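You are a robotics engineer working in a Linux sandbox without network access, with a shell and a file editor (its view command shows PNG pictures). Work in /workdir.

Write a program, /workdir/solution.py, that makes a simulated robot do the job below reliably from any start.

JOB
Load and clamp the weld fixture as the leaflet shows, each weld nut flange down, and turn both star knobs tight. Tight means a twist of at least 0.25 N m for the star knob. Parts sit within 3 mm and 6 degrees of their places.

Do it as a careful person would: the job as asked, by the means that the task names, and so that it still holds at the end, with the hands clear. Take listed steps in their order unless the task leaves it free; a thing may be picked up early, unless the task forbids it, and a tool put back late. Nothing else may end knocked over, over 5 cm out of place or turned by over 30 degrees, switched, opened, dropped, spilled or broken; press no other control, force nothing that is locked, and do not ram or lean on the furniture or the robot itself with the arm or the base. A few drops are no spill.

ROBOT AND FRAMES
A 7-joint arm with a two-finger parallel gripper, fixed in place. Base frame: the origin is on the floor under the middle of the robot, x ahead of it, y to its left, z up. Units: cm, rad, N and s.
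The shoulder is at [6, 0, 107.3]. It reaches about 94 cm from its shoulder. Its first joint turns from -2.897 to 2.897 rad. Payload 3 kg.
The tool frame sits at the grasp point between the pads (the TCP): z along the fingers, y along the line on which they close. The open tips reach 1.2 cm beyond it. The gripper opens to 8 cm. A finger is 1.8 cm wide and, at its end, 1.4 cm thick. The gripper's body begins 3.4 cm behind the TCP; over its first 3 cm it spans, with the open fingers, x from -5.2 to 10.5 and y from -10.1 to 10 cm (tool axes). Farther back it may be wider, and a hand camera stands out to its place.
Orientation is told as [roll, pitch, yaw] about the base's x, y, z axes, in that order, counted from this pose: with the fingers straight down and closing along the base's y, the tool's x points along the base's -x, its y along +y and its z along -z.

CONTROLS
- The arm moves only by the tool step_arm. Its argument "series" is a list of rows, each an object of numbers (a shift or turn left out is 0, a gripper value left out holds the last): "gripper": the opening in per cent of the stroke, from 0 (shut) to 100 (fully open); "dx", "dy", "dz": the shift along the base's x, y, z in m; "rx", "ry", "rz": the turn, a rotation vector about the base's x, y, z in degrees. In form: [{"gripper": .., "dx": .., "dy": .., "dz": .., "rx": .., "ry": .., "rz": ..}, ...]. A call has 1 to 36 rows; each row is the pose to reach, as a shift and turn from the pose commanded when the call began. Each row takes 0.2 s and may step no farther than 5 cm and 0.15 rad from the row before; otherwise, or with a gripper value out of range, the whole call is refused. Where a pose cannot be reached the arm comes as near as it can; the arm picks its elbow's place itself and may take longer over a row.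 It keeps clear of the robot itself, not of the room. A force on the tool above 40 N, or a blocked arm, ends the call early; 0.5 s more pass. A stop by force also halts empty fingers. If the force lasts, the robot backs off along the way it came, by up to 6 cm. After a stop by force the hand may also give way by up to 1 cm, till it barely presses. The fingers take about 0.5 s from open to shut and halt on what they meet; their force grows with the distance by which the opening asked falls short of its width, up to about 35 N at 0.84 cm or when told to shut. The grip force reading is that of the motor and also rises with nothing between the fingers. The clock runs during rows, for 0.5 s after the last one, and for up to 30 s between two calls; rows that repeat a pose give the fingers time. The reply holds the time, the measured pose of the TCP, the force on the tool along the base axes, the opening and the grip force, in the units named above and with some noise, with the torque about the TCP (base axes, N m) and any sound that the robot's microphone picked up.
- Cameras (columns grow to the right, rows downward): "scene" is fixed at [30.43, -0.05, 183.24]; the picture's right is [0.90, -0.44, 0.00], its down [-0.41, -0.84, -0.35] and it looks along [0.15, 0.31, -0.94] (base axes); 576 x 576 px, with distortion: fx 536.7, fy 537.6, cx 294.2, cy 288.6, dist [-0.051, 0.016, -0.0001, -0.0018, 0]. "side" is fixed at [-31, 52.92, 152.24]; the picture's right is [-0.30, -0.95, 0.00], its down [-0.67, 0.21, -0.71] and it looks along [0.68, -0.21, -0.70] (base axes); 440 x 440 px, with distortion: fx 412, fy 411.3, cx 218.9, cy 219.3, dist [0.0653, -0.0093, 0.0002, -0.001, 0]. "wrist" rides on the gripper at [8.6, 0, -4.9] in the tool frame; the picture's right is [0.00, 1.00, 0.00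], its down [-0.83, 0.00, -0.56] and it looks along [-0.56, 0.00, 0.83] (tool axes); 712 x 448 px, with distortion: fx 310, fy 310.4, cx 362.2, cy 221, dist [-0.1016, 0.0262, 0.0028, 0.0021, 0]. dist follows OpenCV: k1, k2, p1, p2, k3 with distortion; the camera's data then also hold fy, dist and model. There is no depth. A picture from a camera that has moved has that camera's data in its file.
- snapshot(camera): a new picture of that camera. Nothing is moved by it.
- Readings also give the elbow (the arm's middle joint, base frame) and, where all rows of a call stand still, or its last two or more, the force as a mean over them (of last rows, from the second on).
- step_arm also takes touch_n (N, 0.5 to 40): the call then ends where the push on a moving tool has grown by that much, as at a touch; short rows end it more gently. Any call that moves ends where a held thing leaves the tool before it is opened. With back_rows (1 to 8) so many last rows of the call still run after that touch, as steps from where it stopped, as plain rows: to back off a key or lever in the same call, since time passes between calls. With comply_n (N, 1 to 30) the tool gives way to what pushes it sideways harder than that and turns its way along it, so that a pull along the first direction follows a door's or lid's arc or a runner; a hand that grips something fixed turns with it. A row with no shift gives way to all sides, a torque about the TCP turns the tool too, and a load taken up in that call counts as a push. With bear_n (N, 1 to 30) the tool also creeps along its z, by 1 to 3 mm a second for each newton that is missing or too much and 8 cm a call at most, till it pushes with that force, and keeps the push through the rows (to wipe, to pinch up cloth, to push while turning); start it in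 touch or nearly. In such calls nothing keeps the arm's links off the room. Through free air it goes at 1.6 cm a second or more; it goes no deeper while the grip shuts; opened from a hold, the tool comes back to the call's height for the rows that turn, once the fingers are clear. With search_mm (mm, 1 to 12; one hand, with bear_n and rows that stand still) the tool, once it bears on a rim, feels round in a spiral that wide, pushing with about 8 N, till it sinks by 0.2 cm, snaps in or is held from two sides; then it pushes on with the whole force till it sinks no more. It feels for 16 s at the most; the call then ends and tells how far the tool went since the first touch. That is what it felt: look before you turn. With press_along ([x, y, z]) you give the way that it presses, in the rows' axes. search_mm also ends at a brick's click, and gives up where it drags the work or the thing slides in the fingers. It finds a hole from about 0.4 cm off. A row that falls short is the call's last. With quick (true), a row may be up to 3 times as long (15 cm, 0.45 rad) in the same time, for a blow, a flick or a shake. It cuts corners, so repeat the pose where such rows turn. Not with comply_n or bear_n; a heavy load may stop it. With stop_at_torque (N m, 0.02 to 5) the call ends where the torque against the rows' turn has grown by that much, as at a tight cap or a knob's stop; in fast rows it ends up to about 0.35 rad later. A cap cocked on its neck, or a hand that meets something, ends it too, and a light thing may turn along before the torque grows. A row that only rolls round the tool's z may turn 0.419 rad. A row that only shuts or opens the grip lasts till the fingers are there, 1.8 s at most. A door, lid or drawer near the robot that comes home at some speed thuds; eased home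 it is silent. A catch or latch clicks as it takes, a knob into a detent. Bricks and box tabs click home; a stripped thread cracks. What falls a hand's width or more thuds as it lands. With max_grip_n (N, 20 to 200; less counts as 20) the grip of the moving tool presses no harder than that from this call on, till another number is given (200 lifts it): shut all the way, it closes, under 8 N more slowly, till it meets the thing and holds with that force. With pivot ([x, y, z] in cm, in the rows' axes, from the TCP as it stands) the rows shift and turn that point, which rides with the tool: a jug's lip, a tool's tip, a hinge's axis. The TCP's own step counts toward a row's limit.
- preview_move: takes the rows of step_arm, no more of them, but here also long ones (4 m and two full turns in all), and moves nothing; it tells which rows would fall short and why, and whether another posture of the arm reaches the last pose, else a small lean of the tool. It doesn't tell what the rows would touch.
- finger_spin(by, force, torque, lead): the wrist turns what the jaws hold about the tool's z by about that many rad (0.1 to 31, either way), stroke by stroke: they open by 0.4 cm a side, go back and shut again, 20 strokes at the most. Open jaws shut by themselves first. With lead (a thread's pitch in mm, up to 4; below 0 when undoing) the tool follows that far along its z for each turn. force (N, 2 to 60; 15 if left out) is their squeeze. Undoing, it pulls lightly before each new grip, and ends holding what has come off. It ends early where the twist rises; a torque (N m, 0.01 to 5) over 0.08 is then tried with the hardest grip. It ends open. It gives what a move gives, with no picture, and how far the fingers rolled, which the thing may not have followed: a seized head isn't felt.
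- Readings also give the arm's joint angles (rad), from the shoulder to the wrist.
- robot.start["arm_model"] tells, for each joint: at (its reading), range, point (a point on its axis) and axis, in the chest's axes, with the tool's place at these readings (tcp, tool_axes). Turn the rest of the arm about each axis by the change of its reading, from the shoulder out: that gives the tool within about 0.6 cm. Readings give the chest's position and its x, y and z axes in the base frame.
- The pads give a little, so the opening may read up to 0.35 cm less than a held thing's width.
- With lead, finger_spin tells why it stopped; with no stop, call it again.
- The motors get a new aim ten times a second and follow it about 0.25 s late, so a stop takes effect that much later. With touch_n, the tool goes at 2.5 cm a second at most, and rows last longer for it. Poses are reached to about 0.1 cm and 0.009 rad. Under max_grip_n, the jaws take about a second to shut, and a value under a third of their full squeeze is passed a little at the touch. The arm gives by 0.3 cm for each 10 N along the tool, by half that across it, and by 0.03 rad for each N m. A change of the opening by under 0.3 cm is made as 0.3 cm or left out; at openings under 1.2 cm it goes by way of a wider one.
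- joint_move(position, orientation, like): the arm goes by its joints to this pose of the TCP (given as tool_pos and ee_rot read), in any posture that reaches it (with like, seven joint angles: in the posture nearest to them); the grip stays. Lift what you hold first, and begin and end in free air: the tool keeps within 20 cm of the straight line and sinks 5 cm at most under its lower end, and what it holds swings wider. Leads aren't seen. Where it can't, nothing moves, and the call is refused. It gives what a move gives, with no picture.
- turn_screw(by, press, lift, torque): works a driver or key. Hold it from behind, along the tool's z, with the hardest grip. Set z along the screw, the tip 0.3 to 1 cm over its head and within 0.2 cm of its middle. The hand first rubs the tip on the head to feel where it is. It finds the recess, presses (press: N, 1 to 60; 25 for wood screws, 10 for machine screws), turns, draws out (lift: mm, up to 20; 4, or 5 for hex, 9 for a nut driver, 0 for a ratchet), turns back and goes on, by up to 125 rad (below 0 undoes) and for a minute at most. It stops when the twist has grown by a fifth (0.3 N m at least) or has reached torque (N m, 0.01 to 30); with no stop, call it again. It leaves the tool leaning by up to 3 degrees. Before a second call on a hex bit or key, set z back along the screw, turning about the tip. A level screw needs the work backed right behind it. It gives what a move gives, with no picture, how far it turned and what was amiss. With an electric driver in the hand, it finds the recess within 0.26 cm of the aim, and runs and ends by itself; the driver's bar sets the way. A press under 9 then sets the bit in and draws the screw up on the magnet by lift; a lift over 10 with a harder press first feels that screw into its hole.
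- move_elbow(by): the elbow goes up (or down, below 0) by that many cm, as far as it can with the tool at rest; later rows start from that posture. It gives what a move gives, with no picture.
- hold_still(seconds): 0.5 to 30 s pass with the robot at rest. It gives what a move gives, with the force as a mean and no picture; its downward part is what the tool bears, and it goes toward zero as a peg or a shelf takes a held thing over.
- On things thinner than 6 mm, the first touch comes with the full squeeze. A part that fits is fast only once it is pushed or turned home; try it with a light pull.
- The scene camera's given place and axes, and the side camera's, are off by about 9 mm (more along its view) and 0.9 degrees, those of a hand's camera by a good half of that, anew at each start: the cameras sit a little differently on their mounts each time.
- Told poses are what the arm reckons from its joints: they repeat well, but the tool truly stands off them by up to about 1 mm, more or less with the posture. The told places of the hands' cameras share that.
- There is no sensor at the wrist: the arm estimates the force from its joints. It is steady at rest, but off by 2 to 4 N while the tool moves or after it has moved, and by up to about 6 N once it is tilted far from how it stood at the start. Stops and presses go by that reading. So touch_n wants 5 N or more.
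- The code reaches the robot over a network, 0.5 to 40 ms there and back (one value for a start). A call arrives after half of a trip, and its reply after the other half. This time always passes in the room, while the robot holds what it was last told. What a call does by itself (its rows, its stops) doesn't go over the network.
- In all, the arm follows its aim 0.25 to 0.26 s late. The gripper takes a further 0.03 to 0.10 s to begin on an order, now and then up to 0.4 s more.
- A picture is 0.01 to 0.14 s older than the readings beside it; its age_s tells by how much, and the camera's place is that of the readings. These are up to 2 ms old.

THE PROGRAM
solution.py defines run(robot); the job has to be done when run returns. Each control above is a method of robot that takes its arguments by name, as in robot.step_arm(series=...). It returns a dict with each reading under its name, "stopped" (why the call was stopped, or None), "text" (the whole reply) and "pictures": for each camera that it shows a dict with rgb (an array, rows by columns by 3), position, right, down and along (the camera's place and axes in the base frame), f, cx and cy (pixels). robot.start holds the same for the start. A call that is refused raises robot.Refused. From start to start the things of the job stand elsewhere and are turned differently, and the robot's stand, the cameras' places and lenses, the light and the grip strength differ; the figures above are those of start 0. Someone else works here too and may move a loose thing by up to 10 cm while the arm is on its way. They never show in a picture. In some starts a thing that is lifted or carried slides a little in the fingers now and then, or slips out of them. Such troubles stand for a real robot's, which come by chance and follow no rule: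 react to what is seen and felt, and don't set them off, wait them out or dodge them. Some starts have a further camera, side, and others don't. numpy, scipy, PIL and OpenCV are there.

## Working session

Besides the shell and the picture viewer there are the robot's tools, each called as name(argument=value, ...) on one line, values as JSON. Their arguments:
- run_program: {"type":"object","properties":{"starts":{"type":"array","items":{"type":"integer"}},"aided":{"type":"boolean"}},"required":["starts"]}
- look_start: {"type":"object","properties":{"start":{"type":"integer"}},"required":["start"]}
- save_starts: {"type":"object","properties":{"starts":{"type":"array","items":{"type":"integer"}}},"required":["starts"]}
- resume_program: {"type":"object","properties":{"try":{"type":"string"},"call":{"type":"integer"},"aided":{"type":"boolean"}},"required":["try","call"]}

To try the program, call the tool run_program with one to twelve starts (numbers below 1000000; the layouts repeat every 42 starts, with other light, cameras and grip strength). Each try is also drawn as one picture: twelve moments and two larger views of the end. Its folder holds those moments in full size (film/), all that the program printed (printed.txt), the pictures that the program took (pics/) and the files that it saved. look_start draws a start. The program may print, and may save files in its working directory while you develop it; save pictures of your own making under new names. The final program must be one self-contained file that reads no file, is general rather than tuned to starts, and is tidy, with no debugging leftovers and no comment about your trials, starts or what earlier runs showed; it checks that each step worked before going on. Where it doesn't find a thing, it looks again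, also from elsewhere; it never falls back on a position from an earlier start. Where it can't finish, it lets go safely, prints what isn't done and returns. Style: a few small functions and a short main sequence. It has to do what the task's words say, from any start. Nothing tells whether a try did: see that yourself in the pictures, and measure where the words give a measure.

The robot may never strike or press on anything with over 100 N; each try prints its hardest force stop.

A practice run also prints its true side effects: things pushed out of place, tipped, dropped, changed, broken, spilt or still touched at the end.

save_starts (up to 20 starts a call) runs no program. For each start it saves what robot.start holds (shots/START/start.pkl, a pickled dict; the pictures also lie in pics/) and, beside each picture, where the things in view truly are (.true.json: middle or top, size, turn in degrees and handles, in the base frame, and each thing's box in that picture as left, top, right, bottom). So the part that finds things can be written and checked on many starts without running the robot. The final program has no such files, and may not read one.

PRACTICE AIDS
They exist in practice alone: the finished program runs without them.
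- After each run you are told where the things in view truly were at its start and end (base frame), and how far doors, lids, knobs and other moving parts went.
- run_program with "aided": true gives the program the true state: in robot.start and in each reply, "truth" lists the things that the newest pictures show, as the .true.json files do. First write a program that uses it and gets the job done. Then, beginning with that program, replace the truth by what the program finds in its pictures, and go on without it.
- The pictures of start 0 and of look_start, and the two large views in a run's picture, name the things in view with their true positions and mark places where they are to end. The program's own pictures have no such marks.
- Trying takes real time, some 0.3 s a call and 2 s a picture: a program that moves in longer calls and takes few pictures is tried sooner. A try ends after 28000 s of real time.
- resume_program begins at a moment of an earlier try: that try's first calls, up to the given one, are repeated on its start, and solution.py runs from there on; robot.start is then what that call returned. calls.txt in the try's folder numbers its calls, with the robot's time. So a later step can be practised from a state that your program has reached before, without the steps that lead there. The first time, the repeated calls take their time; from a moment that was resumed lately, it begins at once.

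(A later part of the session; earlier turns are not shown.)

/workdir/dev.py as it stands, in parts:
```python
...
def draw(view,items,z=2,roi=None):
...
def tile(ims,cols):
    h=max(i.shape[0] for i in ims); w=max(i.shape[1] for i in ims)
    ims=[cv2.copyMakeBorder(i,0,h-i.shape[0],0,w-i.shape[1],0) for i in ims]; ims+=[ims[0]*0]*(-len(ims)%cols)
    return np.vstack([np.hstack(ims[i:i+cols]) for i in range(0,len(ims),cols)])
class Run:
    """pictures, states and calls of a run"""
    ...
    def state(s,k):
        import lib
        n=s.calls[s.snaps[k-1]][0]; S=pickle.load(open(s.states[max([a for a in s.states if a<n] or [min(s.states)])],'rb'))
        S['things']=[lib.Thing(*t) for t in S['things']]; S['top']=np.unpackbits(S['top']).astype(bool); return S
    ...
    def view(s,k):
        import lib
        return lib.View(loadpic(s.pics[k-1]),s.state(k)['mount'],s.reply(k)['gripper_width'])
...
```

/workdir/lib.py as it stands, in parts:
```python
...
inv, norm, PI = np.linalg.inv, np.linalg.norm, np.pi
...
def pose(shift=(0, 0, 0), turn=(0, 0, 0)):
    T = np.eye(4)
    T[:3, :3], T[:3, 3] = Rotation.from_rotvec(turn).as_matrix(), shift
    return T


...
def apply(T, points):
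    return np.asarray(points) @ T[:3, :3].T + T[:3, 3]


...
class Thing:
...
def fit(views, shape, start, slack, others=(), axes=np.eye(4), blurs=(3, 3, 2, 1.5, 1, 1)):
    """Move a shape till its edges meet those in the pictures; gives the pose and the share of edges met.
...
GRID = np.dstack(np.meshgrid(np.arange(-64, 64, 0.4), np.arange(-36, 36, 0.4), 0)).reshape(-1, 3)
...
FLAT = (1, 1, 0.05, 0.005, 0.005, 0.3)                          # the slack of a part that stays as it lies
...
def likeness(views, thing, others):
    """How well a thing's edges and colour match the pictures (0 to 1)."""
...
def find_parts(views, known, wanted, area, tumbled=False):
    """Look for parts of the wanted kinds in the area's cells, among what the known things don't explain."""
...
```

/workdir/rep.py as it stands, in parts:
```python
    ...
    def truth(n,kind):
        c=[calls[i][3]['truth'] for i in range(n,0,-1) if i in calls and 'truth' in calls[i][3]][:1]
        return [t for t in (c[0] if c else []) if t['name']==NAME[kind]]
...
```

```bash
cd /workdir && cat src/30_arm.py src/35_plan.py
```

```text
# ---------------------------------------------------------------- the arm

DOWN = pose(turn=(0, PI, 0))        # fingers straight down, closing along y


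class Setback(Exception):
    """A step didn't go as it should."""


class Stuck(Exception):
    """The job can't be taken any further."""


def need(ok, otherwise):
    if not ok:
        raise Setback(otherwise)


def bearing(point):
    return np.arctan2(point[1] - SHOULDER[1], point[0] - SHOULDER[0])


def wrist_turn(T):
    """A tool pose's yaw against its bearing, in the range that the last joint covers."""
    M = T @ DOWN
    return (np.arctan2(M[1, 0] - M[0, 1], M[0, 0] + M[1, 1]) - bearing(T[:3, 3]) + 0.75 * PI) % (2 * PI) - 0.75 * PI


def stretch(T):
    """The least distance from the shoulder to the wrist with the tool at T."""
    x, y, z = (SHOULDER - T[:3, 3]) @ T[:3, :3]
    return np.hypot(np.hypot(x, y) - 8.8, z + 20.7)


def between(A, B, step):
    """Tool poses from A to B in a straight line, turning the way that the wrist allows."""
    ends = []
    for T in (A, B):
        yaw = wrist_turn(T) + bearing(T[:3, 3])
        ends.append(np.r_[T[:3, 3], turn_of(T @ DOWN @ spin(-yaw)), yaw])
    change = ends[1] - ends[0]
    n = int(max(norm(change[:3]) / step, norm(change[3:]) / 0.13)) + 1
    return [pose(x[:3], x[3:6]) @ spin(x[6]) @ DOWN for x in np.linspace(*ends, n + 1)[1:]]


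def facing(target, distance, yaw, lean):
    """The tool pose from which the hand camera looks at a point; lean makes its view more oblique."""
    T = pose(target) @ spin(yaw) @ pose(turn=(0, -lean, 0)) @ DOWN
    return T @ pose(-apply(LENS, (0, 0, distance)))


class Arm:
    """pose is where the tool is; aim is where it has been told to be, which the rows count from."""

    def __init__(self, robot):
        self.robot, self.mount = robot, np.eye(4)
        self.note(robot.start)
        self.aim = self.pose

    def note(self, reply):
        self.reply, self.opening = reply, reply["gripper_width"]
        self.pose = pose(reply["tool_pos"], Rotation.from_euler("xyz", reply["ee_rot"]).as_rotvec()) @ DOWN

    @property
    def twisted(self):
        """Whether the shoulder or the wrist has swung far round from the usual posture."""
        return abs(self.reply["joint angles"][2]) > 1.4 or abs(self.reply["joint angles"][4]) > 2.2

    def call(self, control, **arguments):
        try:
            self.note(control(**arguments))
        except self.robot.Refused as refusal:
            raise Setback(f"a move was refused ({refusal})") from None

    def send(self, path, opening=None, **options):
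        """One call through the poses; tells whether the tool got to the last one unstopped."""
        steps = [np.r_[(T - self.aim)[:3, 3] / 100, np.degrees(turn_of(T @ inv(self.aim)))] for T in path]
        rows = [dict(zip(("dx", "dy", "dz", "rx", "ry", "rz"), step.tolist())) for step in steps]
        if opening is not None:
            rows[0]["gripper"] = float(np.clip(opening / 8 * 100, 0, 100))
        self.call(self.robot.step_arm, series=rows, **options)
        done = not self.reply["stopped"] and apart(path[-1], self.pose, 5 * np.eye(3)) < 0.7
        self.aim = path[-1] if done and "bear_n" not in options else self.pose
        return done

    def move(self, *goals, opening=None, step=4.0, **options):
        """Go through the poses in straight lines; tells whether the tool got to the last one unstopped."""
        path = [T for A, B in zip((self.aim, *goals), goals) if not np.allclose(A, B) for T in between(A, B, step)]
        while path:
            turns = np.cumsum([norm(turn_of(B @ inv(A))) for A, B in zip([self.aim] + path, path[:36])])
            n = np.sum(turns < 2.9)
            if not self.send(path[:n], opening, **options):
                return False
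            if not options:
                self.aim = between(self.aim, self.pose, norm((self.aim - self.pose)[:3, 3]) / 2.5 + 1e-9)[0]
                if 0.5 < abs(self.reply["joint angles"][2]) < 1.6:
                    self.call(self.robot.move_elbow, by=20)
            path = path[n:]
        return True

    def untwist(self, T):
        """Go by the joints to a pose in free air, ending in the usual posture."""
        log('note untwist', self.reply["joint angles"], self.pose[:3, 3])
        self.call(self.robot.joint_move, position=T[:3, 3].tolist(),
                  orientation=Rotation.from_matrix((T @ DOWN)[:3, :3]).as_euler("xyz").tolist(),
                  like=[float(bearing(T[:3, 3])), 0, 0, 2.2, 0, 1, -float(wrist_turn(T))])
        log('note untwisted', self.reply["joint angles"], self.pose[:3, 3])
        self.aim = self.pose

    def grip(self, opening, force=200):
        self.send([self.aim], opening, max_grip_n=force)

    def look(self):
        return View(self.robot.snapshot(camera="wrist")["pictures"]["wrist"], self.mount, self.opening)


# ---------------------------------------------------------------- planning

# Where a part is held for loading: the angle about its axis at which the jaws close (degrees), its width, the TCP.
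GRIPS = {
    "pin": [(a, 1.16, (0, 0, 3.5)) for a in range(0, 180, 15)],
    "block": [(90, 2.96, (0, 0, 2.7)), (0, 3.94, (0, 0, 2.7))],
    "pillar": [(90, 3.56, (0, 0, 1.75))],
    "doubler": [(90, 4.16, (0, 0, 1.7)), (0, 6, (0, 0, 1.5))],
    "nut": [(a, 1.72, (0, 0, 1.5)) for a in (30, 90, 150)],
    "bracket": [(90, 4.16, (0, 0, 1.5)), (0, 3.4, (0, 0, 1.5))],
    "cleat": [(0, 3.6, (0, -0.7, 1.5))],
    "strap": [(0, 2, (0, y, 1.5)) for y in (-1.1, -0.3, -1.9)],
    "knob": [(a, 3.4, (0, 0, 2)) for a in (30, 90, 150)],
}
KNOB_CLEAR = 4.6                    # the opening at which the jaws pass a knob's lobes
REACH = 71.6                        # the most that the arm stretches from shoulder to wrist
# Directions in the tool's frame that may be up when a part is let go, by lean and by roll.
TILTS = np.array([[(np.sin(lean) * np.cos(roll), np.sin(roll), -np.cos(lean) * np.cos(roll))
                   for lean in np.arange(-6, 17) / 10] for roll in np.arange(-3, 4) / 10])


@dataclass(eq=False)
class Grasp:
    tool: np.ndarray                # the tool's pose in the part's frame as the jaws come
    held: np.ndarray                # the part's pose in the tool's frame once they have shut
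    width: float
    opening: float
    cost: float


class Space:
    """Tells how near the hand, and what it holds, come to the things."""

    def __init__(self, things):
        clouds = [apply(thing.pose, thing.shape.skin) for thing in things]
        self.clouds = [(cloud, cloud.min(0) - 2, cloud.max(0) + 2) for cloud in clouds]

    def gap(self, T, boxes):
        """The least distance of boxes that ride on T to any thing (2 cm at the most) or, tripled, to the bench."""
        middles, halves = boxes.mean(1), (boxes[:, 1] - boxes[:, 0]) / 2
        centres, spans = apply(T, middles), halves @ abs(T[:3, :3].T)
        least = min(2, 3 * ((centres - spans)[:, 2].min() - BENCH))
        for cloud, low, high in self.clouds:
            near = np.all((centres + spans > low) & (centres - spans < high), axis=1)
            points = (cloud - T[:3, 3]) @ T[:3, :3] if near.any() else None
            for middle, half in zip(middles[near], halves[near]):
                least = min(least, np.sqrt((np.square((abs(points - middle) - half).clip(0)) @ np.ones(3)).min()))
        return least

    def room(self, path, opening, held=None):
        """The least gap along the tool poses; below zero where one is out of reach."""
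        if any(stretch(T) > REACH for T in path):
            return -1
        least, hand = 2, hand_boxes(opening)
        for T in reversed(path):
            least = min(least, self.gap(T, hand), self.gap(T @ held.pose, held.shape.bounds) if held else 2)
            if least <= 0:
                break
        return least


def above(T, height):
    """Poses from so much higher straight down to T."""
    return [rise(h) @ T for h in np.linspace(height, 0, int(height) + 1)]


def lean_of(T):
    return np.arccos(np.clip(-T[2, 2], -1, 1))


def usable(T):
    """Whether the arm's joints allow a tool pose. The wrist would flip if the tool leant out past the forearm."""
    out = (T[:3, 3] - SHOULDER)[:2]
    return stretch(T) < REACH and -1.9 < wrist_turn(T) < 3.5 and T[:2, 2] @ out / norm(out) < max(norm(out) - 35, 5) / 80


def square_grasps(kind):
    """The grasps by which a part is loaded; a pin may be taken at a slant."""
    leans = np.arange(-5, 6) / 10 if kind == "pin" else [0]
    for (angle, width, point), side, lean, play in itertools.product(GRIPS[kind], SIDES, leans, (1.2, 0.6)):
        tool = pose(point) @ spin(np.radians(angle + 90 * side)) @ pose(turn=(0, lean, 0)) @ DOWN
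        cost = 3 * abs(lean) + (1.2 - play) / 2 + 0.3 * norm((SHAPES[kind].middle - point)[:2])
        yield Grasp(tool, inv(tool), width, width + play, cost)


def between_jaws(skin, T):
    """The points, in the tool's frame, that the jaws sweep as they shut."""
    points = (skin - T[:3, 3]) @ T[:3, :3]
    return points[(abs(points[:, 0]) < 1.05) & (points[:, 2] < 1.3)]


def holds_firmly(points):
    """Whether the points that the two pads meet first lie well on them, and face each other."""
    inner = (abs(points[:, 0]) < 0.7) & (points[:, 2] < 0.9)
    left, right = (points[inner & (s * points[:, 1] > np.max(s * points[:, 1]) - 0.04), ::2] for s in SIDES)
    return len(left) and len(right) and norm(left[:, None] - right, axis=2).min() < 0.2


def rough_grasps(thing, play):
    """Grasps for a part however it lies. The jaws may come askew: they then square it up as they shut."""
    skin = apply(thing.pose, thing.shape.skin)
    axes = [spin(a)[:3, 0] for a in np.arange(0, 2 * PI - 0.01, min(PERIOD[thing.kind], PI) / 2)] + [UP, -UP]
    axes = np.array(axes) @ thing.pose[:3, :3].T
    odds = np.exp(-8 * abs(axes[:, 2])) * (abs(axes[:, 2]) < 0.9)
    for y in CHANCE.choice(axes, 14000, p=odds / odds.sum()):
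        x, lean = np.cross(UP, y) / np.hypot(*y[:2]), CHANCE.uniform(-0.6, 1)
        square = pose(CHANCE.choice(skin))
        square[:3, :3] = np.c_[x, y, np.cross(x, y)]
        square = square @ pose(turn=(0, lean, 0)) @ pose((CHANCE.uniform(-0.6, 0.6), 0, CHANCE.uniform(-0.8, 0.8)))
        roll, yaw = CHANCE.normal(0, (0.16, 0.45)) * CHANCE.choice((0, 0.5, 1))
        askew = pose(turn=(roll, 0, yaw))
        square = rise(max(0, BENCH + 0.2 - apply(square @ askew, hand_corners(3))[:, 2].min())) @ square
        points = between_jaws(skin, square)
        if len(points) and holds_firmly(points):
            square = square @ pose((0, (points[:, 1].min() + points[:, 1].max()) / 2, 0))
            opening = 2 * abs(between_jaws(skin, square @ askew)[:, 1]).max(initial=0) + play
            off_middle = norm(apply(inv(square), thing.middle)[::2] - (0, 0.3))
            cost = 0.6 * abs(lean) + 4 * abs(roll) + (0.4 if PERIOD[thing.kind] < 2 else 1.5) * abs(yaw) + 0.3 * off_middle
            if np.ptp(points[:, 1]) + 0.8 * play < opening < 7.9 and usable(square @ askew):
                yield Grasp(inv(thing.pose) @ square @ askew, inv(square) @ thing.pose, np.ptp(points[:, 1]), opening, cost)


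def plan_release(held, width):
    """How to tilt the hand so that the held part, let go on the bench, ends most nearly upright.

    Gives the cost of that, the direction of the tool that is then up, and the part's once it is at rest.
    """
    ups = TILTS @ held.pose[:3, :3]
    ends = held.shape.settled(ups)
    part, hand = (np.min(TILTS @ points.T, axis=2)
                  for points in (apply(held.pose, held.shape.corners), hand_corners(width + 0.7)))
    tilt, drop = np.arccos(ends[..., 2]), (part - hand + 0.2).clip(0)
    cost = (4 * np.maximum(tilt, gaussian_filter(tilt, 1.5, mode="nearest")) + drop + drop ** 2 / 2
            + norm(ups - ends, axis=2) + abs(TILTS) @ (0.3, 1, 0))
    best = np.unravel_index(cost.argmin(), cost.shape)
    return cost[best], TILTS[best], ends[best]


def best_pick(thing, options, space, least):
    """Of (cost, grasp, target) options, the grasp and target that do best once tight gaps count as a cost."""
    best, rooms, itself = (np.inf, None, None), {}, Space([thing])
    for cost, grasp, target in sorted(options, key=lambda option: option[0]):
        if cost > best[0]:
            break
        if grasp not in rooms:
            way = above(thing.pose @ grasp.tool, 5)
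            rooms[grasp] = space.room(way, grasp.opening) if itself.room(way, grasp.opening) > 0.05 else 0
        cost += 3 * max(0.6 - rooms[grasp], 0)
        if rooms[grasp] > least and cost < best[0]:
            room = 2 if target is None else space.room(above(target @ grasp.tool, 5), grasp.width + 0.3)
            if room > 0.03 and cost + max(0.5 - room, 0) < best[0]:
                best = cost + max(0.5 - room, 0), grasp, target
    return best[1:]


def plan_load(thing, goal, space, now):
    """A grasp that takes a part from where it lies to its goal, and the goal as turned to suit it."""
    options = []
    targets = [goal @ spin(a) for a in np.arange(0, 2 * PI - 0.01, max(PERIOD[thing.kind], PI / 6))]
    for grasp in square_grasps(thing.kind):
        pick = thing.pose @ grasp.tool
        if lean_of(pick) < 0.8 and abs(pick[2, 1]) < 0.3 and usable(pick):
            for target in targets:
                put = target @ grasp.tool
                turns = np.abs(np.diff([wrist_turn(T) for T in (now, pick, put)])).sum()
                if usable(put):
                    options.append((grasp.cost + lean_of(pick) + 0.03 * turns, grasp, target))
    return best_pick(thing, options, space, 0.1)


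def plan_fetch(thing, space, play):
    """A grasp that gets a part out of where it lies, and lets it be set down as nearly upright as may be."""
    options = [(grasp.cost + plan_release(Thing(thing.kind, grasp.held), grasp.width)[0], grasp, None)
               for grasp in rough_grasps(thing, play)]
    return best_pick(thing, options, space, play / 7 - 0.02)[0]


def way_out(T):
    """The poses through which the open hand backs off from T."""
    back = T @ rise(-3)
    return [back, rise(max(0, 5 - (back - T)[2, 3])) @ back]


def plan_rest(held, width, now, spots, clearances, space, goal):
    """The tool pose in which to let the held part go: where it can be loaded from, or has room to be turned on."""
    _, up, end = plan_release(held, width)
    shape, tool = held.shape, tipping(DOWN[:3, :3] @ up, UP) @ DOWN
    tool = standing(tool, np.vstack([apply(held.pose, shape.corners), hand_corners(width + 0.7) - 0.2 * up]))
    over = standing(tool @ held.pose, box(*shape.bounds[0].T), 0.6)
    middle = pose(apply(over, shape.middle))
    rest = standing(middle @ tipping(over[:3, :3] @ end, UP) @ inv(middle) @ over, shape.corners)
    costs = norm(spots - now[:3, 3], axis=1) - 6 * clearances.clip(0, 5 if rest[2, 2] > 0.99 and over[2, 2] > 0.95 else 12)
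    yaw_now = wrist_turn(now) + bearing(now[:3, 3])
    for _, x, y, yaw in sorted((cost + 4 * abs(yaw - yaw_now), *spot[:2], yaw)
                               for cost, spot in zip(costs, spots) for yaw in np.arange(-8, 11) / 2):
        place = pose((x, y, 0), (0, 0, yaw))
        T = place @ tool
        if usable(T) and space.gap(place @ over, shape.bounds) > 1.5 and space.room(above(T, 5) + way_out(T), width + 0.7) > 0.55:
            near = [Thing(held.kind, place @ spin(a) @ rest) for a in (0, -0.3, 0.3)]
            if end[2] < 0.99 or all(plan_load(thing, goal, space, T)[0] for thing in near):
                return T
    return None


def plan_strokes(held, goal, space, ways):
    """Of so many ways round to hold a knob on its stud, the one with most room for strokes, and their length (rad)."""
    def worth(option):
        path = [option[0] @ spin(-a) @ inv(held.pose) for a in np.linspace(0, option[1], 13)]
        if not all(map(usable, path)) or wrist_turn(path[0]) < wrist_turn(path[-1]):
            return -9
        return min(space.room(path, KNOB_CLEAR), 0.2) + 0.04 * option[1] - 0.005 * abs(wrist_turn(path[6]) - 0.8)

    return max(((goal @ spin(2 * PI * k / ways), n * PI / 3) for k in range(ways) for n in (1, 2)), key=worth)


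def plan_route(start, goal, space, opening, held):
    """Poses that lead from start to goal, as low and as straight as the things allow."""
    need = min(0.9, 0.9 * space.room([start, goal], opening, held))
    ways = itertools.product((0, 1.5, 3, 5, 8, 12, 18, 26), (0, 8, 18), (0, 8, 18), (False, True))
    for lift, *pulls, sloping in sorted(ways, key=lambda way: np.dot(way, (3, 1, 1, 3))):
        up, over = (rise(lift + (0 if sloping else max(start[2, 3], goal[2, 3]) - T[2, 3])) @ T for T in (start, goal))
        inward = [pose((*(SHOULDER - T[:3, 3])[:2] / norm((SHOULDER - T[:3, 3])[:2]) * pull, 0)) @ T
                  for T, pull in zip((up, over), pulls)]
        route = [up, *inward, over, goal]
        if space.room([T for A, B in zip([start] + route, route) for T in between(A, B, 2)], opening, held) >= need:
            return route
    return None
```

```bash
cd /workdir && cat src/40_job.py src/90_dev.py
```

```text
# ---------------------------------------------------------------- the job

# The leaflet's steps: the part, its places in the fixture's frame, and how far over them it meets its guide.
STEPS = {"pin": ([(-10.3, 0, 1.78), (10.3, 0, 1.78)], 1.7),
         "block": ([(0, 0, 1.33)], 2.6),
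         "pillar": ([(0, 0, 2.25)], 2.9),
         "doubler": ([(-5.8, 0, 3.03), (5.8, 0, 3.03)], 1.55),
         "nut": ([(x, 0, 4.38) for x in (-7.3, -4.3, 4.3, 7.3)], 1.4),
         "bracket": ([(0, 0, 3.03)], 1.15),
         "cleat": ([(-5.8, -4, 2.43), (5.8, -4, 2.43)], 1.25),
         "strap": ([(-12.8, 4.2, 4.13), (12.8, 4.2, 4.13)], 2.35),
         "knob": ([(-12.8, 4.2, 5.33), (12.8, 4.2, 5.33)], 1.15)}
PARTS = [kind for kind, (places, _) in STEPS.items() for _ in places]
PITCH, TWIST = 0.125, 0.6           # of the studs' thread (cm); to which the knobs are turned (N m)
LOOKOUTS = [(0, -10), (-30, -10), (-48, -8), (-36, 12), (0, 12), (36, 12), (48, -8), (30, -10)]     # cover the bench
EMPTY = 0.1                         # shut jaws that read less than this hold nothing


class Station:
    """The arm and what is known of the bench."""

    def __init__(self, robot):
        self.arm = Arm(robot)
        self.things = []            # the fixture, the pins' holder, the leaflet, then the parts
        self.held = None            # the part in the hand, with its pose in the tool's frame
        self.top = None             # which cells of the grid lie on the bench
        self.scene = SHOULDER       # where a part was last handled

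    @property
    def fixture(self):
        return self.things[0]

    def others(self, thing):
        return [other for other in self.things if other is not thing]

    def on_plate(self, point):
        return np.all(abs(apply(inv(self.fixture.pose), point)[:2]) < (16, 8))

    def goals(self, kind):
        """The places for parts of a kind that are still empty."""
        seated = [thing.pose for thing in self.things if thing.kind == kind and not thing.loose]
        places = [self.fixture.pose @ pose(place) for place in STEPS[kind][0]]
        return [goal for goal in places if all(norm((goal - T)[:3, 3]) > 1 for T in seated)]

    def missing(self):
        kinds = list(PARTS)
        for thing in self.things[3:] + [self.held] * bool(self.held):
            kinds.remove(thing.kind)
        return kinds

    def go(self, goal, opening=None):
        """Move clear of all things; tells whether the joints let the tool get there."""
        route = plan_route(self.arm.pose, goal, Space(self.things), max(opening or 0, self.arm.opening), self.held)
        need(route, "there is no free way")
        there = self.arm.move(*route, opening=opening)
        need(there or not self.arm.reply["stopped"], "the arm was stopped on its way")
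        return there

    def travel(self, goal, opening=None):
        """Go to a pose, by way of a fresh posture if the present one won't do."""
        if self.arm.twisted and not self.held or not self.go(goal, opening):
            high, way = self.arm.pose.copy(), bearing(self.arm.pose[:3, 3])
            high[:3, 3] = SHOULDER + (48 * np.cos(way), 48 * np.sin(way), 0)
            self.go(high)
            need(self.arm.pose[2, 3] > BENCH + 20, "the arm can't get up")
            self.arm.untwist(high)
            need(self.go(goal, opening), "the arm doesn't reach")

    def look_at(self, point, distance, yaw, lean):
        """A picture of a point, from as near to the asked viewpoint as reach and room allow."""
        T, space = facing(point, distance, yaw, lean), Space(self.things)
        for _ in range(40):
            if stretch(T) < REACH - 1.5 and space.room([T], 8) > 1.5:
                break
            T = pose((*(SHOULDER - T[:3, 3])[:2] / 70, 0)) @ T
        self.travel(T, 8)
        return self.arm.look()


def sight_fixture(view, starts):
    shape = SHAPES["fixture"]
    return max((fit([view], shape, slide([view], shape, T, 2.5)[1], (1, 1, 1, 0.04, 0.04, 0.04)) for T in starts),
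               key=lambda f: f[1], default=(None, 0))


def first_sight(arm):
    """A picture from high over the fixture, and the fixture's pose in it."""
    spots = [T[:3, 3] for picture in arm.robot.start["pictures"].values() for T in plate_poses(View(picture))[:1]]
    spots += [(SHOULDER[0] + 58 * np.cos(a), 58 * np.sin(a), BENCH) for a in (0, 0.7, -0.7)]
    arm.move(rise(max(0, 108 - arm.pose[2, 3])) @ arm.pose, opening=8)
    for spot in spots:
        arm.move(facing(spot, 46, bearing(spot), -0.15))
        view = arm.look()
        T, score = sight_fixture(view, plate_poses(view))
        if score > 0.5:
            return view, inv(view.camera) @ T
    raise Setback("the fixture is not to be seen")


def survey(station):
    """Look over the bench, work out how the camera sits, and find the fixture, the leaflet and the parts."""
    arm, sightings = station.arm, [first_sight(station.arm)]
    views = [sightings[0][0]]

    def update(leaflet_views):
        arm.mount, F = calibrate(sightings)
        for view in views:
            view.camera = view.told @ arm.mount
        station.things[:2] = Thing("fixture", F, False), Thing("holder", F, False)
        if leaflet_views:
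            station.things[2:] = [find_leaflet(leaflet_views, station.fixture)]

    update(views)
    round_fixture = [(0, 0, 27, -PI / 2, -0.1), (0, 0, 27, PI / 2, -0.1), (0, -2, 27, PI, -0.35)]
    for x, y, distance, turn, lean in round_fixture + [(x, y, 33, 0, -0.25) for x, y in LOOKOUTS]:
        F = station.fixture.pose
        views.append(station.look_at(apply(F, (x, y, 0)), distance, turn_of(F)[2] + PI / 2 + turn, lean))
        T, score = sight_fixture(views[-1], [F])
        if score > 0.5:
            sightings.append((views[-1], inv(views[-1].camera) @ T))
            update(None)
    update(views)
    station.top = bench_top(views, station.things)
    station.things += find_parts(views, station.things, station.missing(), station.top)
    log('mount', arm.mount[:3, 3], np.degrees(turn_of(arm.mount)), 'F', station.fixture.pose[:3, 3], len(sightings), 'missing', station.missing())


def review(station, point):
    """Look at the bench round a point anew: forget the parts that are gone, and find the missing ones."""
    views = [station.look_at(point, 25, bearing(point) + a, -0.05) for a in (-0.9, 0.3, 1.5)]
    for thing in [thing for thing in station.things if thing.loose and norm((thing.middle - point)[:2]) < 16]:
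        showing = [view for view in views if view.shows([thing.middle])[0]]
        if showing and likeness(showing, thing, station.others(thing)) < 0.4:
            log('gone', thing.kind)
            station.things.remove(thing)
    area = station.top & (norm((apply(station.fixture.pose, GRID) - point)[:, :2], axis=1) < 22)
    station.things += find_parts(views, station.things, station.missing(), area, tumbled=True)
    log('review', point, 'missing', station.missing())


def find(station, kind):
    """The loose parts of a kind. While one is missing, the bench is searched again, nearest spots first."""
    spots = apply(station.fixture.pose, box((0, -21, 21, -42, 42), (-12, 12), [0]))
    for spot in sorted(spots, key=lambda spot: norm(spot - station.scene)):
        if kind in station.missing():
            review(station, spot)
    parts = [thing for thing in station.things if thing.kind == kind and thing.loose]
    if not parts:
        raise Stuck(f"a {kind} is not to be found")
    return [thing for thing in parts if station.on_plate(thing.middle)] or parts


def pick(station, thing, grasp):
    """Take a part, after a last look at it from close by."""
    arm, station.scene = station.arm, thing.middle
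    station.travel(rise(5) @ thing.pose @ grasp.tool, grasp.opening)
    station.things.remove(thing)
    view = arm.look()
    slack = (1, 1, 0.05, 0.005, 0.005, 0.002 if thing.kind == "pin" and thing.pose[2, 2] > 0.8 else 0.2)
    start = slide([view], thing.shape, thing.pose, 0.6, station.things)[1]
    seen, score = fit([view], thing.shape, start, slack, station.things)
    log('refit', (seen - thing.pose)[:3, 3], np.degrees(turn_of(inv(thing.pose) @ seen)), score, 'lean', lean_of(thing.pose @ grasp.tool))
    need(score > 0.37, f"the {thing.kind} is not where it was")
    T = seen @ grasp.tool
    need(arm.move(rise(4) @ T, T, step=0.5, touch_n=10), f"the way down to the {thing.kind} is blocked")
    x, _, z = (inv(arm.pose) @ T)[:3, 3]
    arm.grip(0)
    log('grip', arm.opening, grasp.width, arm.reply['gripper_force'])
    need(arm.opening > EMPTY, f"the grip missed the {thing.kind}")
    station.held = Thing(thing.kind, pose((x, 0, z)) @ grasp.held)
    need(arm.move(rise(5) @ arm.pose), f"the {thing.kind} didn't come up")


def let_go(station):
    """Open the jaws round the part and draw the hand back."""
    arm = station.arm
    station.scene = apply(arm.pose, station.held.middle)
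    arm.grip(arm.opening + 0.7)
    station.held = None
    arm.move(*way_out(arm.pose))


def set_down(station):
    """Put the held part on a free spot of the bench, as upright as may be, and see how it came to lie."""
    arm, cells = station.arm, apply(station.fixture.pose, GRID)
    taken = np.vstack([cells[~station.top]] + [apply(thing.pose, thing.shape.skin) for thing in station.things])
    taken = np.vstack([taken, station.scene])
    spots = cells.reshape(*GRID_SIZE, 3)[::4, ::4].reshape(-1, 3)
    clearances = KDTree(taken[:, :2]).query(spots[:, :2])[0]
    good = (clearances > 3) & (abs(norm((spots - SHOULDER)[:, :2], axis=1) - 54) < 14)
    goal = station.goals(station.held.kind)[0]
    T = plan_rest(station.held, arm.opening, arm.pose, spots[good], clearances[good], Space(station.things), goal)
    need(T is not None, "there is no free spot on the bench")
    station.travel(rise(3) @ T)
    arm.move(T, step=0.3, touch_n=6)
    log('set down', (inv(station.fixture.pose) @ T)[:3, 3], T[2, :3], wrist_turn(T), (arm.pose - T)[:3, 3], (arm.reply['stopped'] or '')[:50])
    let_go(station)
    review(station, station.scene)


def in_hand(view, held):
    """The pose of the held part in the tool's frame: as it was gripped, unless it has clearly slid."""
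    def fitted(H, slack):
        T, score = fit([view], held.shape, view.tool @ H, slack, axes=view.tool, blurs=(5, 3, 2, 1.5, 1.5))
        return inv(view.tool) @ T, score

    H, score = fitted(held.pose, (0.035, 0.1, 0.035, 0.002, 0.002, 0.002))
    slid = max((fitted(pose((x, 0, z), (0, tip, 0)) @ held.pose, (0.1, 0.05, 0.1, 0.003, 0.05, 0.003))
                for x in (0, -0.4, 0.4) for z in (0, 0.4, 0.8) for tip in (0, -0.2, 0.2)), key=lambda f: f[1])
    log('inhand', (H - held.pose)[:3, 3], score, (slid[0] - held.pose)[:3, 3], np.degrees(turn_of(slid[0] @ inv(held.pose)))[1], slid[1], apply(held.pose, held.shape.middle))
    if slid[1] > score + 0.17 or score < 0.4:
        H, score = slid
    need(score > 0.4, f"the {held.kind} sits oddly in the hand")
    return H


def insert(station, target):
    """Lower the held part over its guides, feeling for them where it lands on one."""
    arm, held, F = station.arm, station.held, station.fixture.pose
    high = 0.92 if held.kind == "knob" else 0.27
    hover = rise(max(BENCH + 8.2 - target[2, 3], STEPS[held.kind][1] + 1.3))
    station.travel(hover @ target @ inv(held.pose))
    for _ in range(3):
        view = arm.look()
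        held.pose = in_hand(view, held)
        others = station.things[1:] + [Thing(held.kind, view.tool @ held.pose)]
        seen = fit([view], station.fixture.shape, F, (0.3, 0.3, 0.02, 0.002, 0.002, 0.005), others, blurs=(4, 3, 2, 1.5, 1.5))[0]
        T = seen @ inv(F) @ target @ inv(held.pose)
        log('fixture', arm.pose[:3, :3].T @ (seen @ inv(F) @ target - target)[:3, 3], 'room', Space(station.things).room(above(T, 3), arm.opening))
        need(Space(station.things).room(above(T, 3), arm.opening) > 0, f"the {held.kind} has slid too far")
        arm.move(hover @ T, rise(-0.6) @ T, step=0.25, touch_n=7)
        log('insert', (inv(F) @ arm.pose - inv(F) @ T)[:3, 3], arm.opening, (arm.reply['stopped'] or '')[:70])
        for _ in range(3):
            level = arm.pose[2, 3]
            if level > T[2, 3] + high and arm.opening > EMPTY:
                arm.send([arm.aim] * 3, bear_n=10, search_mm=4)
                log('search', (inv(F) @ arm.pose - inv(F) @ T)[:3, 3], arm.opening, arm.reply['t'], (arm.reply['stopped'] or '')[:60])
            if arm.pose[2, 3] > level - 0.2:
                break
        need(arm.opening > EMPTY, f"the {held.kind} slipped out")
        if (arm.pose - T)[2, 3] < high:
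            return
        arm.move(hover @ T)
    raise Setback(f"the {held.kind} won't go down")


def tighten(station, target, stroke):
    """Screw the held knob down, stroke by stroke, till it has twice stood the twist; lets go and gives its pose."""
    arm, grip, stops = station.arm, inv(station.held.pose), 0
    T = pose((arm.pose @ station.held.pose)[:3, 3], turn_of(target))
    lead = PITCH * stroke / (2 * PI)
    try:
        for k in range(int(12 * 2 * PI / stroke)):
            need(2.9 < arm.opening < 4.1, "the knob is not between the jaws")
            path = [rise(-lead * s) @ T @ spin(-stroke * s) @ grip for s in np.linspace(0, 1, 18)[1:]]
            stops = 0 if arm.send(path, stop_at_torque=TWIST, touch_n=15) else stops + 1
            turned = -turn_of(inv(T) @ arm.pose @ inv(grip))[2]
            if k == 0 or stops: log('stroke', k, turned, (arm.pose @ inv(grip) - target)[:3, 3], arm.reply['wrist_force'], arm.reply['ft_torque'], arm.opening, (arm.reply['stopped'] or '')[:60])
            need(not stops or arm.reply["stopped"], "the hand can't follow the stroke")
            if stops == 2:
                return pose(target[:3, 3], turn_of(T @ spin(-turned)))
            T = rise(-min(lead, (T - target)[2, 3])) @ T @ spin((PI / 6 - turned) % (PI / 3) - PI / 6)
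            arm.grip(KNOB_CLEAR)
            arm.move(T @ grip)
            arm.grip(0, 30)
        raise Setback("the knob doesn't get tight")
    finally:
        let_go(station)


def sits(kind, T, goal):
    """Whether a part at T is in its place."""
    off, period = inv(goal) @ T, PERIOD[kind]
    yaw = (np.arctan2(off[1, 0], off[0, 0]) + period / 2) % period - period / 2
    return norm(off[:3, 3]) < 0.27 and off[2, 2] > np.cos(0.09) and (abs(yaw) < 0.09 or kind in ("pin", "knob"))


def check_seat(station, thing):
    """Make sure that a part that has been let go sits as it should, if need be with a second look."""
    views, slack = [station.arm.look()], (0.2, 0.2, 0.05, 0.03, 0.03, 0.1)
    starts = [thing.pose @ spin(a) for a in ((0, -0.35, 0.35) if PERIOD[thing.kind] < 2 else (0,))]
    for turn in (0.8, -0.8, None):
        T, score = max((fit(views, thing.shape, T, slack, station.things) for T in starts), key=lambda f: f[1])
        log('check', (inv(thing.pose) @ T)[:3, 3], np.degrees(turn_of(inv(thing.pose) @ T)), score)
        if score > 0.5 and sits(thing.kind, T, thing.pose):
            return station.things.append(thing)
        if turn:
            views.append(station.look_at(thing.middle, 20, bearing(thing.middle) + turn, -0.2))
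    raise Setback(f"the {thing.kind} doesn't sit in its place")


def seat(station, thing, grasp, target):
    """Take a part, put it in its place and make sure that it sits there."""
    pick(station, thing, grasp)
    need(abs(station.arm.opening - grasp.width) < 0.25, f"the {thing.kind} is not held square")
    if thing.kind == "knob":
        target, stroke = plan_strokes(station.held, target, Space(station.things), 24)
        insert(station, target)
        target = tighten(station, target, stroke)
    else:
        insert(station, target)
        let_go(station)
    check_seat(station, Thing(thing.kind, target, loose=False))


def screw_home(station, knob, goal):
    """Take hold of a knob that is on its stud already, and turn it tight."""
    off, held = inv(goal) @ knob.pose, Thing("knob", next(square_grasps("knob")).held)
    target, stroke = plan_strokes(held, goal @ spin(turn_of(off)[2]), Space(station.others(knob)), 6)
    T, station.scene = rise(off[2, 3]) @ target @ inv(held.pose), knob.middle
    station.travel(rise(4) @ T, KNOB_CLEAR)
    need(station.arm.move(T, step=0.5, touch_n=10), "the way down to the knob is blocked")
    station.arm.grip(0, 30)
    station.things.remove(knob)
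    station.held = held
    check_seat(station, Thing("knob", tighten(station, target, stroke), loose=False))


def fetch(station, parts):
    """Move one of the parts, or else a thing that hems one in, to a free spot."""
    skin = KDTree(np.vstack([apply(thing.pose, thing.shape.skin) for thing in parts]))
    neighbours = [thing for thing in station.things if thing.loose and thing not in parts
                  and skin.query(apply(thing.pose, thing.shape.skin))[0].min() < 2]
    for things, play in ((parts, 0.7), (neighbours, 0.7), (parts, 0.25)):
        for thing in things:
            grasp = plan_fetch(thing, Space(station.others(thing)), play)
            if grasp:
                log('fetch', thing.kind, (inv(station.fixture.pose) @ thing.pose)[:3, 3], thing.pose[2, 2], grasp.cost, (thing.pose @ grasp.tool)[2, :3], play)
                pick(station, thing, grasp)
                return set_down(station)
    station.things.remove(parts[0])
    station.scene = parts[0].middle
    raise Setback(f"the {parts[0].kind} is out of the hand's reach")


def advance(station, kind, goal):
    """Bring a part to its place, or else to where it can be taken for that."""
    parts = sorted(find(station, kind), key=lambda thing: norm(thing.middle - goal[:3, 3]))
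    off = inv(goal) @ parts[0].pose
    if kind == "knob" and norm(off[:2, 3]) < 0.4 and off[2, 2] > 0.98:
        return screw_home(station, parts[0], goal)
    if sits(kind, parts[0].pose, goal):
        parts[0].loose = False
        return
    for thing in parts:
        grasp, target = plan_load(thing, goal, Space(station.others(thing)), station.arm.pose)
        if grasp:
            return seat(station, thing, grasp, target)
    fetch(station, parts)


def recover(station):
    """After a setback: put down what is still held, and see how things lie."""
    arm = station.arm
    if station.held:
        arm.grip(0)
        station.scene = np.r_[arm.pose[:2, 3], BENCH]
        if arm.opening < EMPTY:
            station.held = None
    arm.move(rise(max(0, BENCH + 11 - arm.pose[2, 3])) @ arm.pose)
    if station.held:
        set_down(station)
    else:
        review(station, station.scene)


def load(station, kind):
    """Fill the next empty place for a part of this kind, setting things right after each setback."""
    goals, upset = station.goals(kind), False
    for _ in range(16):
        try:
            if upset:
                recover(station)
            upset = False
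            advance(station, kind, goals[0])
        except Setback as setback:
            print(f"{kind}: {setback}")
            log('SETBACK', setback, station.arm.reply['t'], (inv(station.fixture.pose) @ station.arm.pose)[:3, 3], station.arm.opening, station.arm.reply['stopped'])
            upset = True
        if len(station.goals(kind)) < len(goals):
            return
    raise Stuck(f"a {kind} could not be loaded")


def withdraw(station):
    """Lower what is still held till it touches, let it go, and lift the hand clear."""
    arm = station.arm
    if station.held:
        arm.move(standing(arm.pose, hand_corners(arm.opening), 0.2), step=0.3, touch_n=6)
        let_go(station)
    arm.move(rise(max(0, BENCH + 24 - arm.pose[2, 3])) @ arm.pose)


def run(robot):
    station, left = Station(robot), list(PARTS)
    try:
        survey(station)
        left = [kind for kind in STEPS for _ in station.goals(kind)]  # DEV
        while left:
            mark(station, left[0])
            load(station, left[0])
            left.pop(0)
        print("The fixture is loaded and both knobs are tight.")
    except (Setback, Stuck) as trouble:
        print(f"Stopped, because {trouble}. Not done: {', '.join(left)}.")
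    withdraw(station)


import pickle
def _f(x):
    if isinstance(x, (float, np.floating)): return f'{x:.2f}'
    if isinstance(x, np.ndarray) or (isinstance(x, (list, tuple)) and x and isinstance(x[0], (int, float, np.floating))): return '[' + ' '.join(f'{v:.2f}' for v in np.ravel(x)) + ']'
    return str(x)
_N = [0, 0]
def log(*a):
    open('log.txt', 'a').write(f'{_N[0]}/{_N[1]} ' + ' '.join(map(_f, a)) + '\n')
def mark(station, *a):
    log('=====', *a, 't', station.arm.reply['t'], 'q', station.arm.reply.get('joint angles'))
    pickle.dump(dict(mount=station.arm.mount, top=np.packbits(station.top), things=[(t.kind, t.pose, t.loose) for t in station.things]), open(f'state_{_N[0]}.pkl', 'wb'))
class Spy:
    def __init__(s, r): s.r, s.start, s.calls, s.Refused = r, r.start, [], r.Refused
    def __getattr__(s, name):
        def f(**k):
            o = getattr(s.r, name)(**k); _N[0] += 1; _N[1] += name == 'snapshot'
            s.calls.append((_N[0], name, k, {a: b for a, b in o.items() if a != 'pictures'}))
            return o
        return f
_run = run
def run(robot):
    spy = Spy(robot)
    try: _run(spy)
    finally: pickle.dump(spy.calls, open('calls.pkl', 'wb'))

DROPS = {}      # kind -> list of (fraction of the way to the seat, lean, roll, height), or 'random'
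_insert = insert
def insert(station, target):
    todo = DROPS.get(station.held.kind)
    if todo:
        arm = station.arm
        spec = todo.pop(0)
        if spec is not None:
            rng = np.random.default_rng(int(arm.reply['t'] * 10) + DROPS.get('seed', 0))
            f, tilt = spec
            for _ in range(50):
                hover = rise(BENCH + 8.2 - target[2, 3]) @ target @ inv(station.held.pose)
                way = between(arm.pose, hover, 0.3)
                T = way[int(rng.uniform(*f) * (len(way) - 1))]
                T = pose((*rng.normal(0, 0.4, 2), 0)) @ rise(hover[2, 3] - T[2, 3]) @ T @ pose(turn=(rng.normal(0, tilt / 3), rng.uniform(-0.5, 1) * tilt, 0))
                if usable(T) and Space(station.things).room([T], 8, station.held) > 0.8: break
            station.travel(T)
            arm.send([T, T], 8)
            log('note dropped on purpose', station.held.kind, (inv(station.fixture.pose) @ T)[:3, 3])
            raise Setback('dropped on purpose')
    return _insert(station, target)
LAST = 'knob'
_load = load
def load(station, kind, *a):
    order = list(STEPS)
    if order.index(kind) > order.index(LAST): raise Stuck('end of test')
    return _load(station, kind, *a)
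```

```bash
cd /workdir && cat tfind.py | head -80; ls runs | tail -15; grep -n "pillar\|SETBACK\|set down\|review" runs/026_start20/log.txt | cut -c1-170 | head -50
```

```text
"""replay the reviews of runs against the truth"""
import sys,re,time,glob,lib
from dev import *
from rep import NAME,num
from lib import *
KIND={v:k for k,v in NAME.items()}
def cases(run,ALL=False):
    R=Run(run); kind=None; seen=[]
    for l in R.log:
        w=l.split()
        if len(w)<2: continue
        if w[1]=='=====': kind=w[2]
        if w[1]=='review':
            k=int(w[0].split('/')[1]); p=np.array(num(l)[:3]); S=R.state(k)
            tr={}
            for j in (k-2,k-1,k):
                for t in R.truth(j):
                    if t['name'] in KIND: tr[(t['name'],*np.round(t['centre']))]=t
            ts=list(tr.values())
            known=[t for t in S['things'] if not t.loose or norm((t.middle-p)[:2])>22 or any(KIND[u['name']]==t.kind and norm(u['centre']-t.middle)<.5 for u in ts)]
            new=[u for u in ts if KIND[u['name']]==kind and norm((u['centre']-p)[:2])<18 and not any(t.kind==kind and norm(u['centre']-t.middle)<.7 for t in known[3:])]
            if len(new)!=1 or (not ALL and any(norm(np.subtract(new[0]["centre"],c))<.4 for c in seen)): continue
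            seen.append(new[0]['centre'])
            yield R,k,p,S,known,kind,new[0]
def one(R,k,p,S,known,kind,u,verbose=False):
    F=known[0].pose; views=[R.view(j) for j in (k-2,k-1,k)]; L=[]
    lib.log=lambda *a: L.append(a) if a[0]=='seed' else None
    area=S['top']&(norm((apply(F,GRID)-p)[:,:2],axis=1)<22); t0=time.time()
    f=find_parts(views,known,[kind],area,kind)
    at=apply(inv(F),u['centre']).round(1); sc=[round(float(a[4]),2) for a in L]
    if f: e=norm(f[0].middle-u['centre']); tl=np.degrees(np.arccos(f[0].pose[2,2])); res=f'e{e:.2f} t{tl:.0f}/{u["tilt"]}'+(' WRONG' if e>.35 or abs(tl-u['tilt'])>7 else '')
    else: res=f'MISSED t{u["tilt"]}'
    print(R.d[5:],k,kind,at.tolist(),res,sc,f'{time.time()-t0:.0f}s',flush=True)
    return views,f,L
if __name__=='__main__':
  for a in sys.argv[1:]:
    a,*ks=re.split("[:,]",a)
    for d in sorted(glob.glob(f'runs/{a}_*' if '_' not in a else f'runs/{a}')):
        for c in cases(d[5:],bool(ks)):
            if ks and str(c[1]) not in ks: continue
            if ks or c[6]['tilt']>4 or c[6]['centre'][2]>74.4+SHAPES[c[5]].middle[2]: one(*c)
022_start16
023_start18
023_start19
023_start20
023_start21
024_start22
024_start23
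024_start24
024_start25
024_start27
024_start28
024_start29
024_start30
025_start21
026_start20
2:64/0 fetch pillar [-6.68 -11.69 -0.05] 1.00 0.53 [-0.17 -0.00 -0.99] 0.70
5:73/1 set down [-19.20 -20.00 2.89] [-0.20 0.00 -0.98] 3.49 [0.07 0.04 -0.03] 
7:82/4 seed steel [-22.51 -17.07 0.60] pillar 0.47 [19.04 50.05 74.94] 0.61
9:82/4 review [19.30 47.13 75.35] missing []
13:89/5 set down [-27.20 -21.60 4.86] [0.99 0.00 -0.17] 1.56 [0.00 0.02 -0.03] 
15:97/8 review [13.23 50.96 77.35] missing []
30:120/14 ===== pillar t 327.30 q [1.08 0.58 -0.24 1.93 0.22 0.65 -1.65]
38:131/17 SETBACK the pillar sits oddly in the hand 360.80 [0.22 0.22 9.71] 3.59 None
39:135/17 set down [-1.60 -20.00 1.74] [0.00 0.00 -1.00] 2.08 [0.13 0.04 0.85] stopped in row 9: the force on the tool changed by
40:144/20 seed steel [1.85 -16.99 0.60] pillar 0.58 [34.66 33.93 75.17] 0.70
41:144/20 review [31.86 34.11 75.79] missing []
```

```bash
cd /workdir && cat dev.py; cat rep.py | head -60; ls runs/026_start20 runs/026_start20/pics | head -40
```

```text
import json,cv2,numpy as np,pickle,glob,os
def loadpic(path):
    p=json.load(open(path[:-4]+'.json')); p['rgb']=cv2.imread(path)[...,::-1]; return p
def draw(view,items,z=2,roi=None):
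    x0,y0,x1,y1=roi or (0,0,view.rgb.shape[1],view.rgb.shape[0])
    im=cv2.resize(view.rgb[y0:y1,x0:x1].astype(np.uint8),None,fx=z,fy=z,interpolation=cv2.INTER_CUBIC)[...,::-1].copy()
    for shape,T,*txt in items:
        P=view.edges(shape,T)[0]
        if not len(P): continue
        uv=(view.project(P)-[x0,y0]+.5)*z-.5
        for q in uv: cv2.circle(im,(int(round(q[0])),int(round(q[1]))),int(z>2),(255,0,255),-1)
        if txt: cv2.putText(im,txt[0],(int(uv[:,0].min()),int(uv[:,1].min())-3),0,.5,(0,255,255))
    return im
def tile(ims,cols):
    h=max(i.shape[0] for i in ims); w=max(i.shape[1] for i in ims)
    ims=[cv2.copyMakeBorder(i,0,h-i.shape[0],0,w-i.shape[1],0) for i in ims]; ims+=[ims[0]*0]*(-len(ims)%cols)
    return np.vstack([np.hstack(ims[i:i+cols]) for i in range(0,len(ims),cols)])
class Run:
    """pictures, states and calls of a run"""
    def __init__(s,name):
        s.d=glob.glob(f'runs/{name}')[0]; s.calls=pickle.load(open(s.d+'/calls.pkl','rb'))
        s.pics=[f for f in sorted(glob.glob(s.d+'/pics/*_wrist.png'),key=lambda f:int(os.path.basename(f).split('_')[0])) if '/000_' not in f]
        s.snaps=[i for i,c in enumerate(s.calls) if c[1]=='snapshot']; s.pics=s.pics[-len(s.snaps):]
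        s.states={int(f.split('_')[-1][:-4]):f for f in glob.glob(s.d+'/state_*.pkl')}
        s.log=open(s.d+'/log.txt').read().splitlines()
    def state(s,k):
        import lib
        n=s.calls[s.snaps[k-1]][0]; S=pickle.load(open(s.states[max([a for a in s.states if a<n] or [min(s.states)])],'rb'))
        S['things']=[lib.Thing(*t) for t in S['things']]; S['top']=np.unpackbits(S['top']).astype(bool); return S
    def reply(s,k):
        return [c[3] for c in s.calls[:s.snaps[k-1]] if 'gripper_width' in c[3]][-1]
    def truth(s,k):
        return [c[3]['truth'] for c in s.calls[:s.snaps[k-1]+1] if 'truth' in c[3]][-1]
    def view(s,k):
        import lib
        return lib.View(loadpic(s.pics[k-1]),s.state(k)['mount'],s.reply(k)['gripper_width'])
def crop(v,items,point,z=4,w=70,h=60):
    u=v.project([point])[0].astype(int); u=np.clip(u,[w,h],[712-w,448-h]); return draw(v,items,z,(u[0]-w,u[1]-h,u[0]+w,u[1]+h))
"""rep.py RUN... : the unusual lines of the logs, with the truth at reviews"""
import sys,glob,re,pickle,numpy as np
NAME=dict(pin='pilot pin',block='backing block',pillar='hinge pillar',doubler='hinge doubler',nut='weld nut',bracket='door stay bracket',cleat='angle cleat',strap='clamp strap',knob='star knob')
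num=lambda s:[float(x) for x in re.findall(r'-?\d+\.\d+',s)]
for r in sys.argv[1:] if __name__=="__main__" else []:
  for d in sorted(glob.glob(f'runs/{r}_*' if '_' not in r else f'runs/{r}')):
    L=open(d+'/log.txt').read().splitlines(); print('##',d,L[-1].split()[0],open(d+'/printed.txt').read().strip().splitlines()[-1][:70]); head=None; began=False; last=''; margin=0
    try: calls={c[0]:c for c in pickle.load(open(d+'/calls.pkl','rb'))}
    except Exception: calls={}
    def truth(n,kind):
        c=[calls[i][3]['truth'] for i in range(n,0,-1) if i in calls and 'truth' in calls[i][3]][:1]
        return [t for t in (c[0] if c else []) if t['name']==NAME[kind]]
    for l in L:
        if not re.match(r'\d+/\d+ ',l): continue
        w=l.split(); k=w[1]; v=num(l); n=int(l.split('/')[0]); out=None
        if k=='=====': head=w[0]+' '+w[2]; kind=w[2]; began=True; continue
        if k=='SETBACK' and 'purpose' not in l: out='! '+re.split(r' \d',l.split('SETBACK ')[1])[0]+f' @{v[1]:.0f},{v[2]:.0f},{v[3]:.0f}'
        if k=='note': out=f'DROP @{v[0]:.0f},{v[1]:.0f}' if 'purpose' in l else ' '.join(w[2:])
        if k=='gone': out='gone '+w[2]
        if k=='fetch': out=f'fetch up{v[3]:.1f} c{v[4]:.1f}' if v[3]<.99 or v[4]>1.3 or v[2]>.3 else None
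        if k=='mount' and 'missing []' not in l: out=l.split('missing')[1]
        if k=='seed' and began:
            kk=l.split('] ')[1].split()[0]; ts=truth(n,kk); t=min(ts,key=lambda t:np.linalg.norm(np.array(t['centre'])-v[4:7])) if ts else None
            e=np.linalg.norm(np.array(t['centre'])-v[4:7]) if t else -1
            if v[3]<.45: out=f'(no {v[3]:.2f})'
            elif v[3]<.6 or v[7]>6 or v[2]>1 or e>.35 or (t and abs(t['tilt']-v[7])>6): out=f'saw {kk} {v[3]:.2f} @{v[0]:.0f},{v[1]:.0f},{v[6]-74:.1f} t{v[7]:.0f} m{margin}'+(f' WRONG e{e:.2f} t{t["tilt"]}' if t and (e>.35 or abs(t['tilt']-v[7])>7) else '')
        if k=='review' and 'missing []' not in l:
            out='MISSING'+l.split('missing')[1]
            if began: out+=' '.join(f" true{t['centre']} t{t['tilt']}" for t in truth(n,kind) if np.hypot(t['centre'][0]-v[0],t['centre'][1]-v[1])<8)
        if k=='refit' and (v[6]<0.5 or np.hypot(*v[:2])>0.35): out=f'refit {np.hypot(*v[:2]):.1f} s{v[6]}'
        if k=='inhand' and (v[8]>v[3]+0.17 or v[3]<0.5): out=f'inhand {v[3]} slid {v[4:9]}'
        if k=='check' and (v[6]<0.55 or np.linalg.norm(v[:3])>0.24): out='check '+' '.join(w[2:])
        if k=='grip' and len(v)>2 and abs(v[0]-v[1])>0.25: out=f'grip {v[0]}/{v[1]}'
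        if k=='margin' and began: margin=v[0]
        if k=='stroke' and w[2] not in('0','17','18','19','20'): out='stroke '+' '.join(w[2:4])
        if out and out!=last:
            if head: print('\n '+head+':',end=''); head=None
            print(' ['+w[0].split('/')[1]+']'+out,end=';'); last=out
    print()
runs/026_start20:
calls.pkl
calls.txt
film
film.png
log.txt
pics
printed.txt
solution.py
state_109.pkl
state_120.pkl
state_155.pkl
state_64.pkl

runs/026_start20/pics:
080_wrist.json
080_wrist.png
084_wrist.json
084_wrist.png
097_wrist.json
097_wrist.png
099_wrist.json
099_wrist.png
101_wrist.json
101_wrist.png
104_wrist.json
104_wrist.png
114_wrist.json
114_wrist.png
116_wrist.json
116_wrist.png
118_wrist.json
118_wrist.png
121_wrist.json
121_wrist.png
126_wrist.json
126_wrist.png
132_wrist.json
132_wrist.png
134_wrist.json
```

```bash
cd /workdir && cp -r src old/src_c && python - <<'E'
import lib
from tfind import *
R=Run('026_start20'); k=4; S=R.state(k); views=[R.view(j) for j in (2,3,4)]
known=[t for t in S['things'] if t.kind!='pillar']; F=known[0].pose
print([ (t['centre'],t['tilt']) for t in R.truth(4) if 'pillar' in t['name']])
p=np.array([19.3,47.13,75.35]); area=S['top']&(norm((apply(F,GRID)-p)[:,:2],axis=1)<22)
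f=find_parts(views,known,['pillar'],area,True); t=f[0]; print(t.middle)
ims=[]
for s in (0,-3,3):
    T=fit(views,t.shape,t.pose@pose((s,0,0)),FLAT,known,blurs=(3,2,1.5,1))[0]; th=Thing('pillar',T)
    print(s,th.middle,likeness(views,th,known),[round(likeness([v],th,known),2) for v in views],[round(fit([v],t.shape,T,FLAT,known,blurs=(1,))[1],2) for v in views])
cv2.imwrite('v/a.png',tile([draw(v,[(t.shape,t.pose)],1) for v in views],2))
E
```

```text
[([19.3, 47.0, 74.9], 0)]
[19.06540253 50.06745223 74.91543591]
0 [19.05879451 50.14891197 74.85487568] 0.4624683965688659 [np.float64(0.46), np.float64(0.46), np.float64(0.46)] [np.float64(0.53), np.float64(0.58), np.float64(0.56)]
-3 [18.83064577 53.1970868  74.83777213] 0.43741002174393423 [np.float64(0.42), np.float64(0.45), np.float64(0.44)] [np.float64(0.48), np.float64(0.53), np.float64(0.5)]
3 [19.29183806 47.05791071 74.88465737] 0.5957310066042767 [np.float64(0.61), np.float64(0.64), np.float64(0.54)] [np.float64(0.73), np.float64(0.82), np.float64(0.69)]
```

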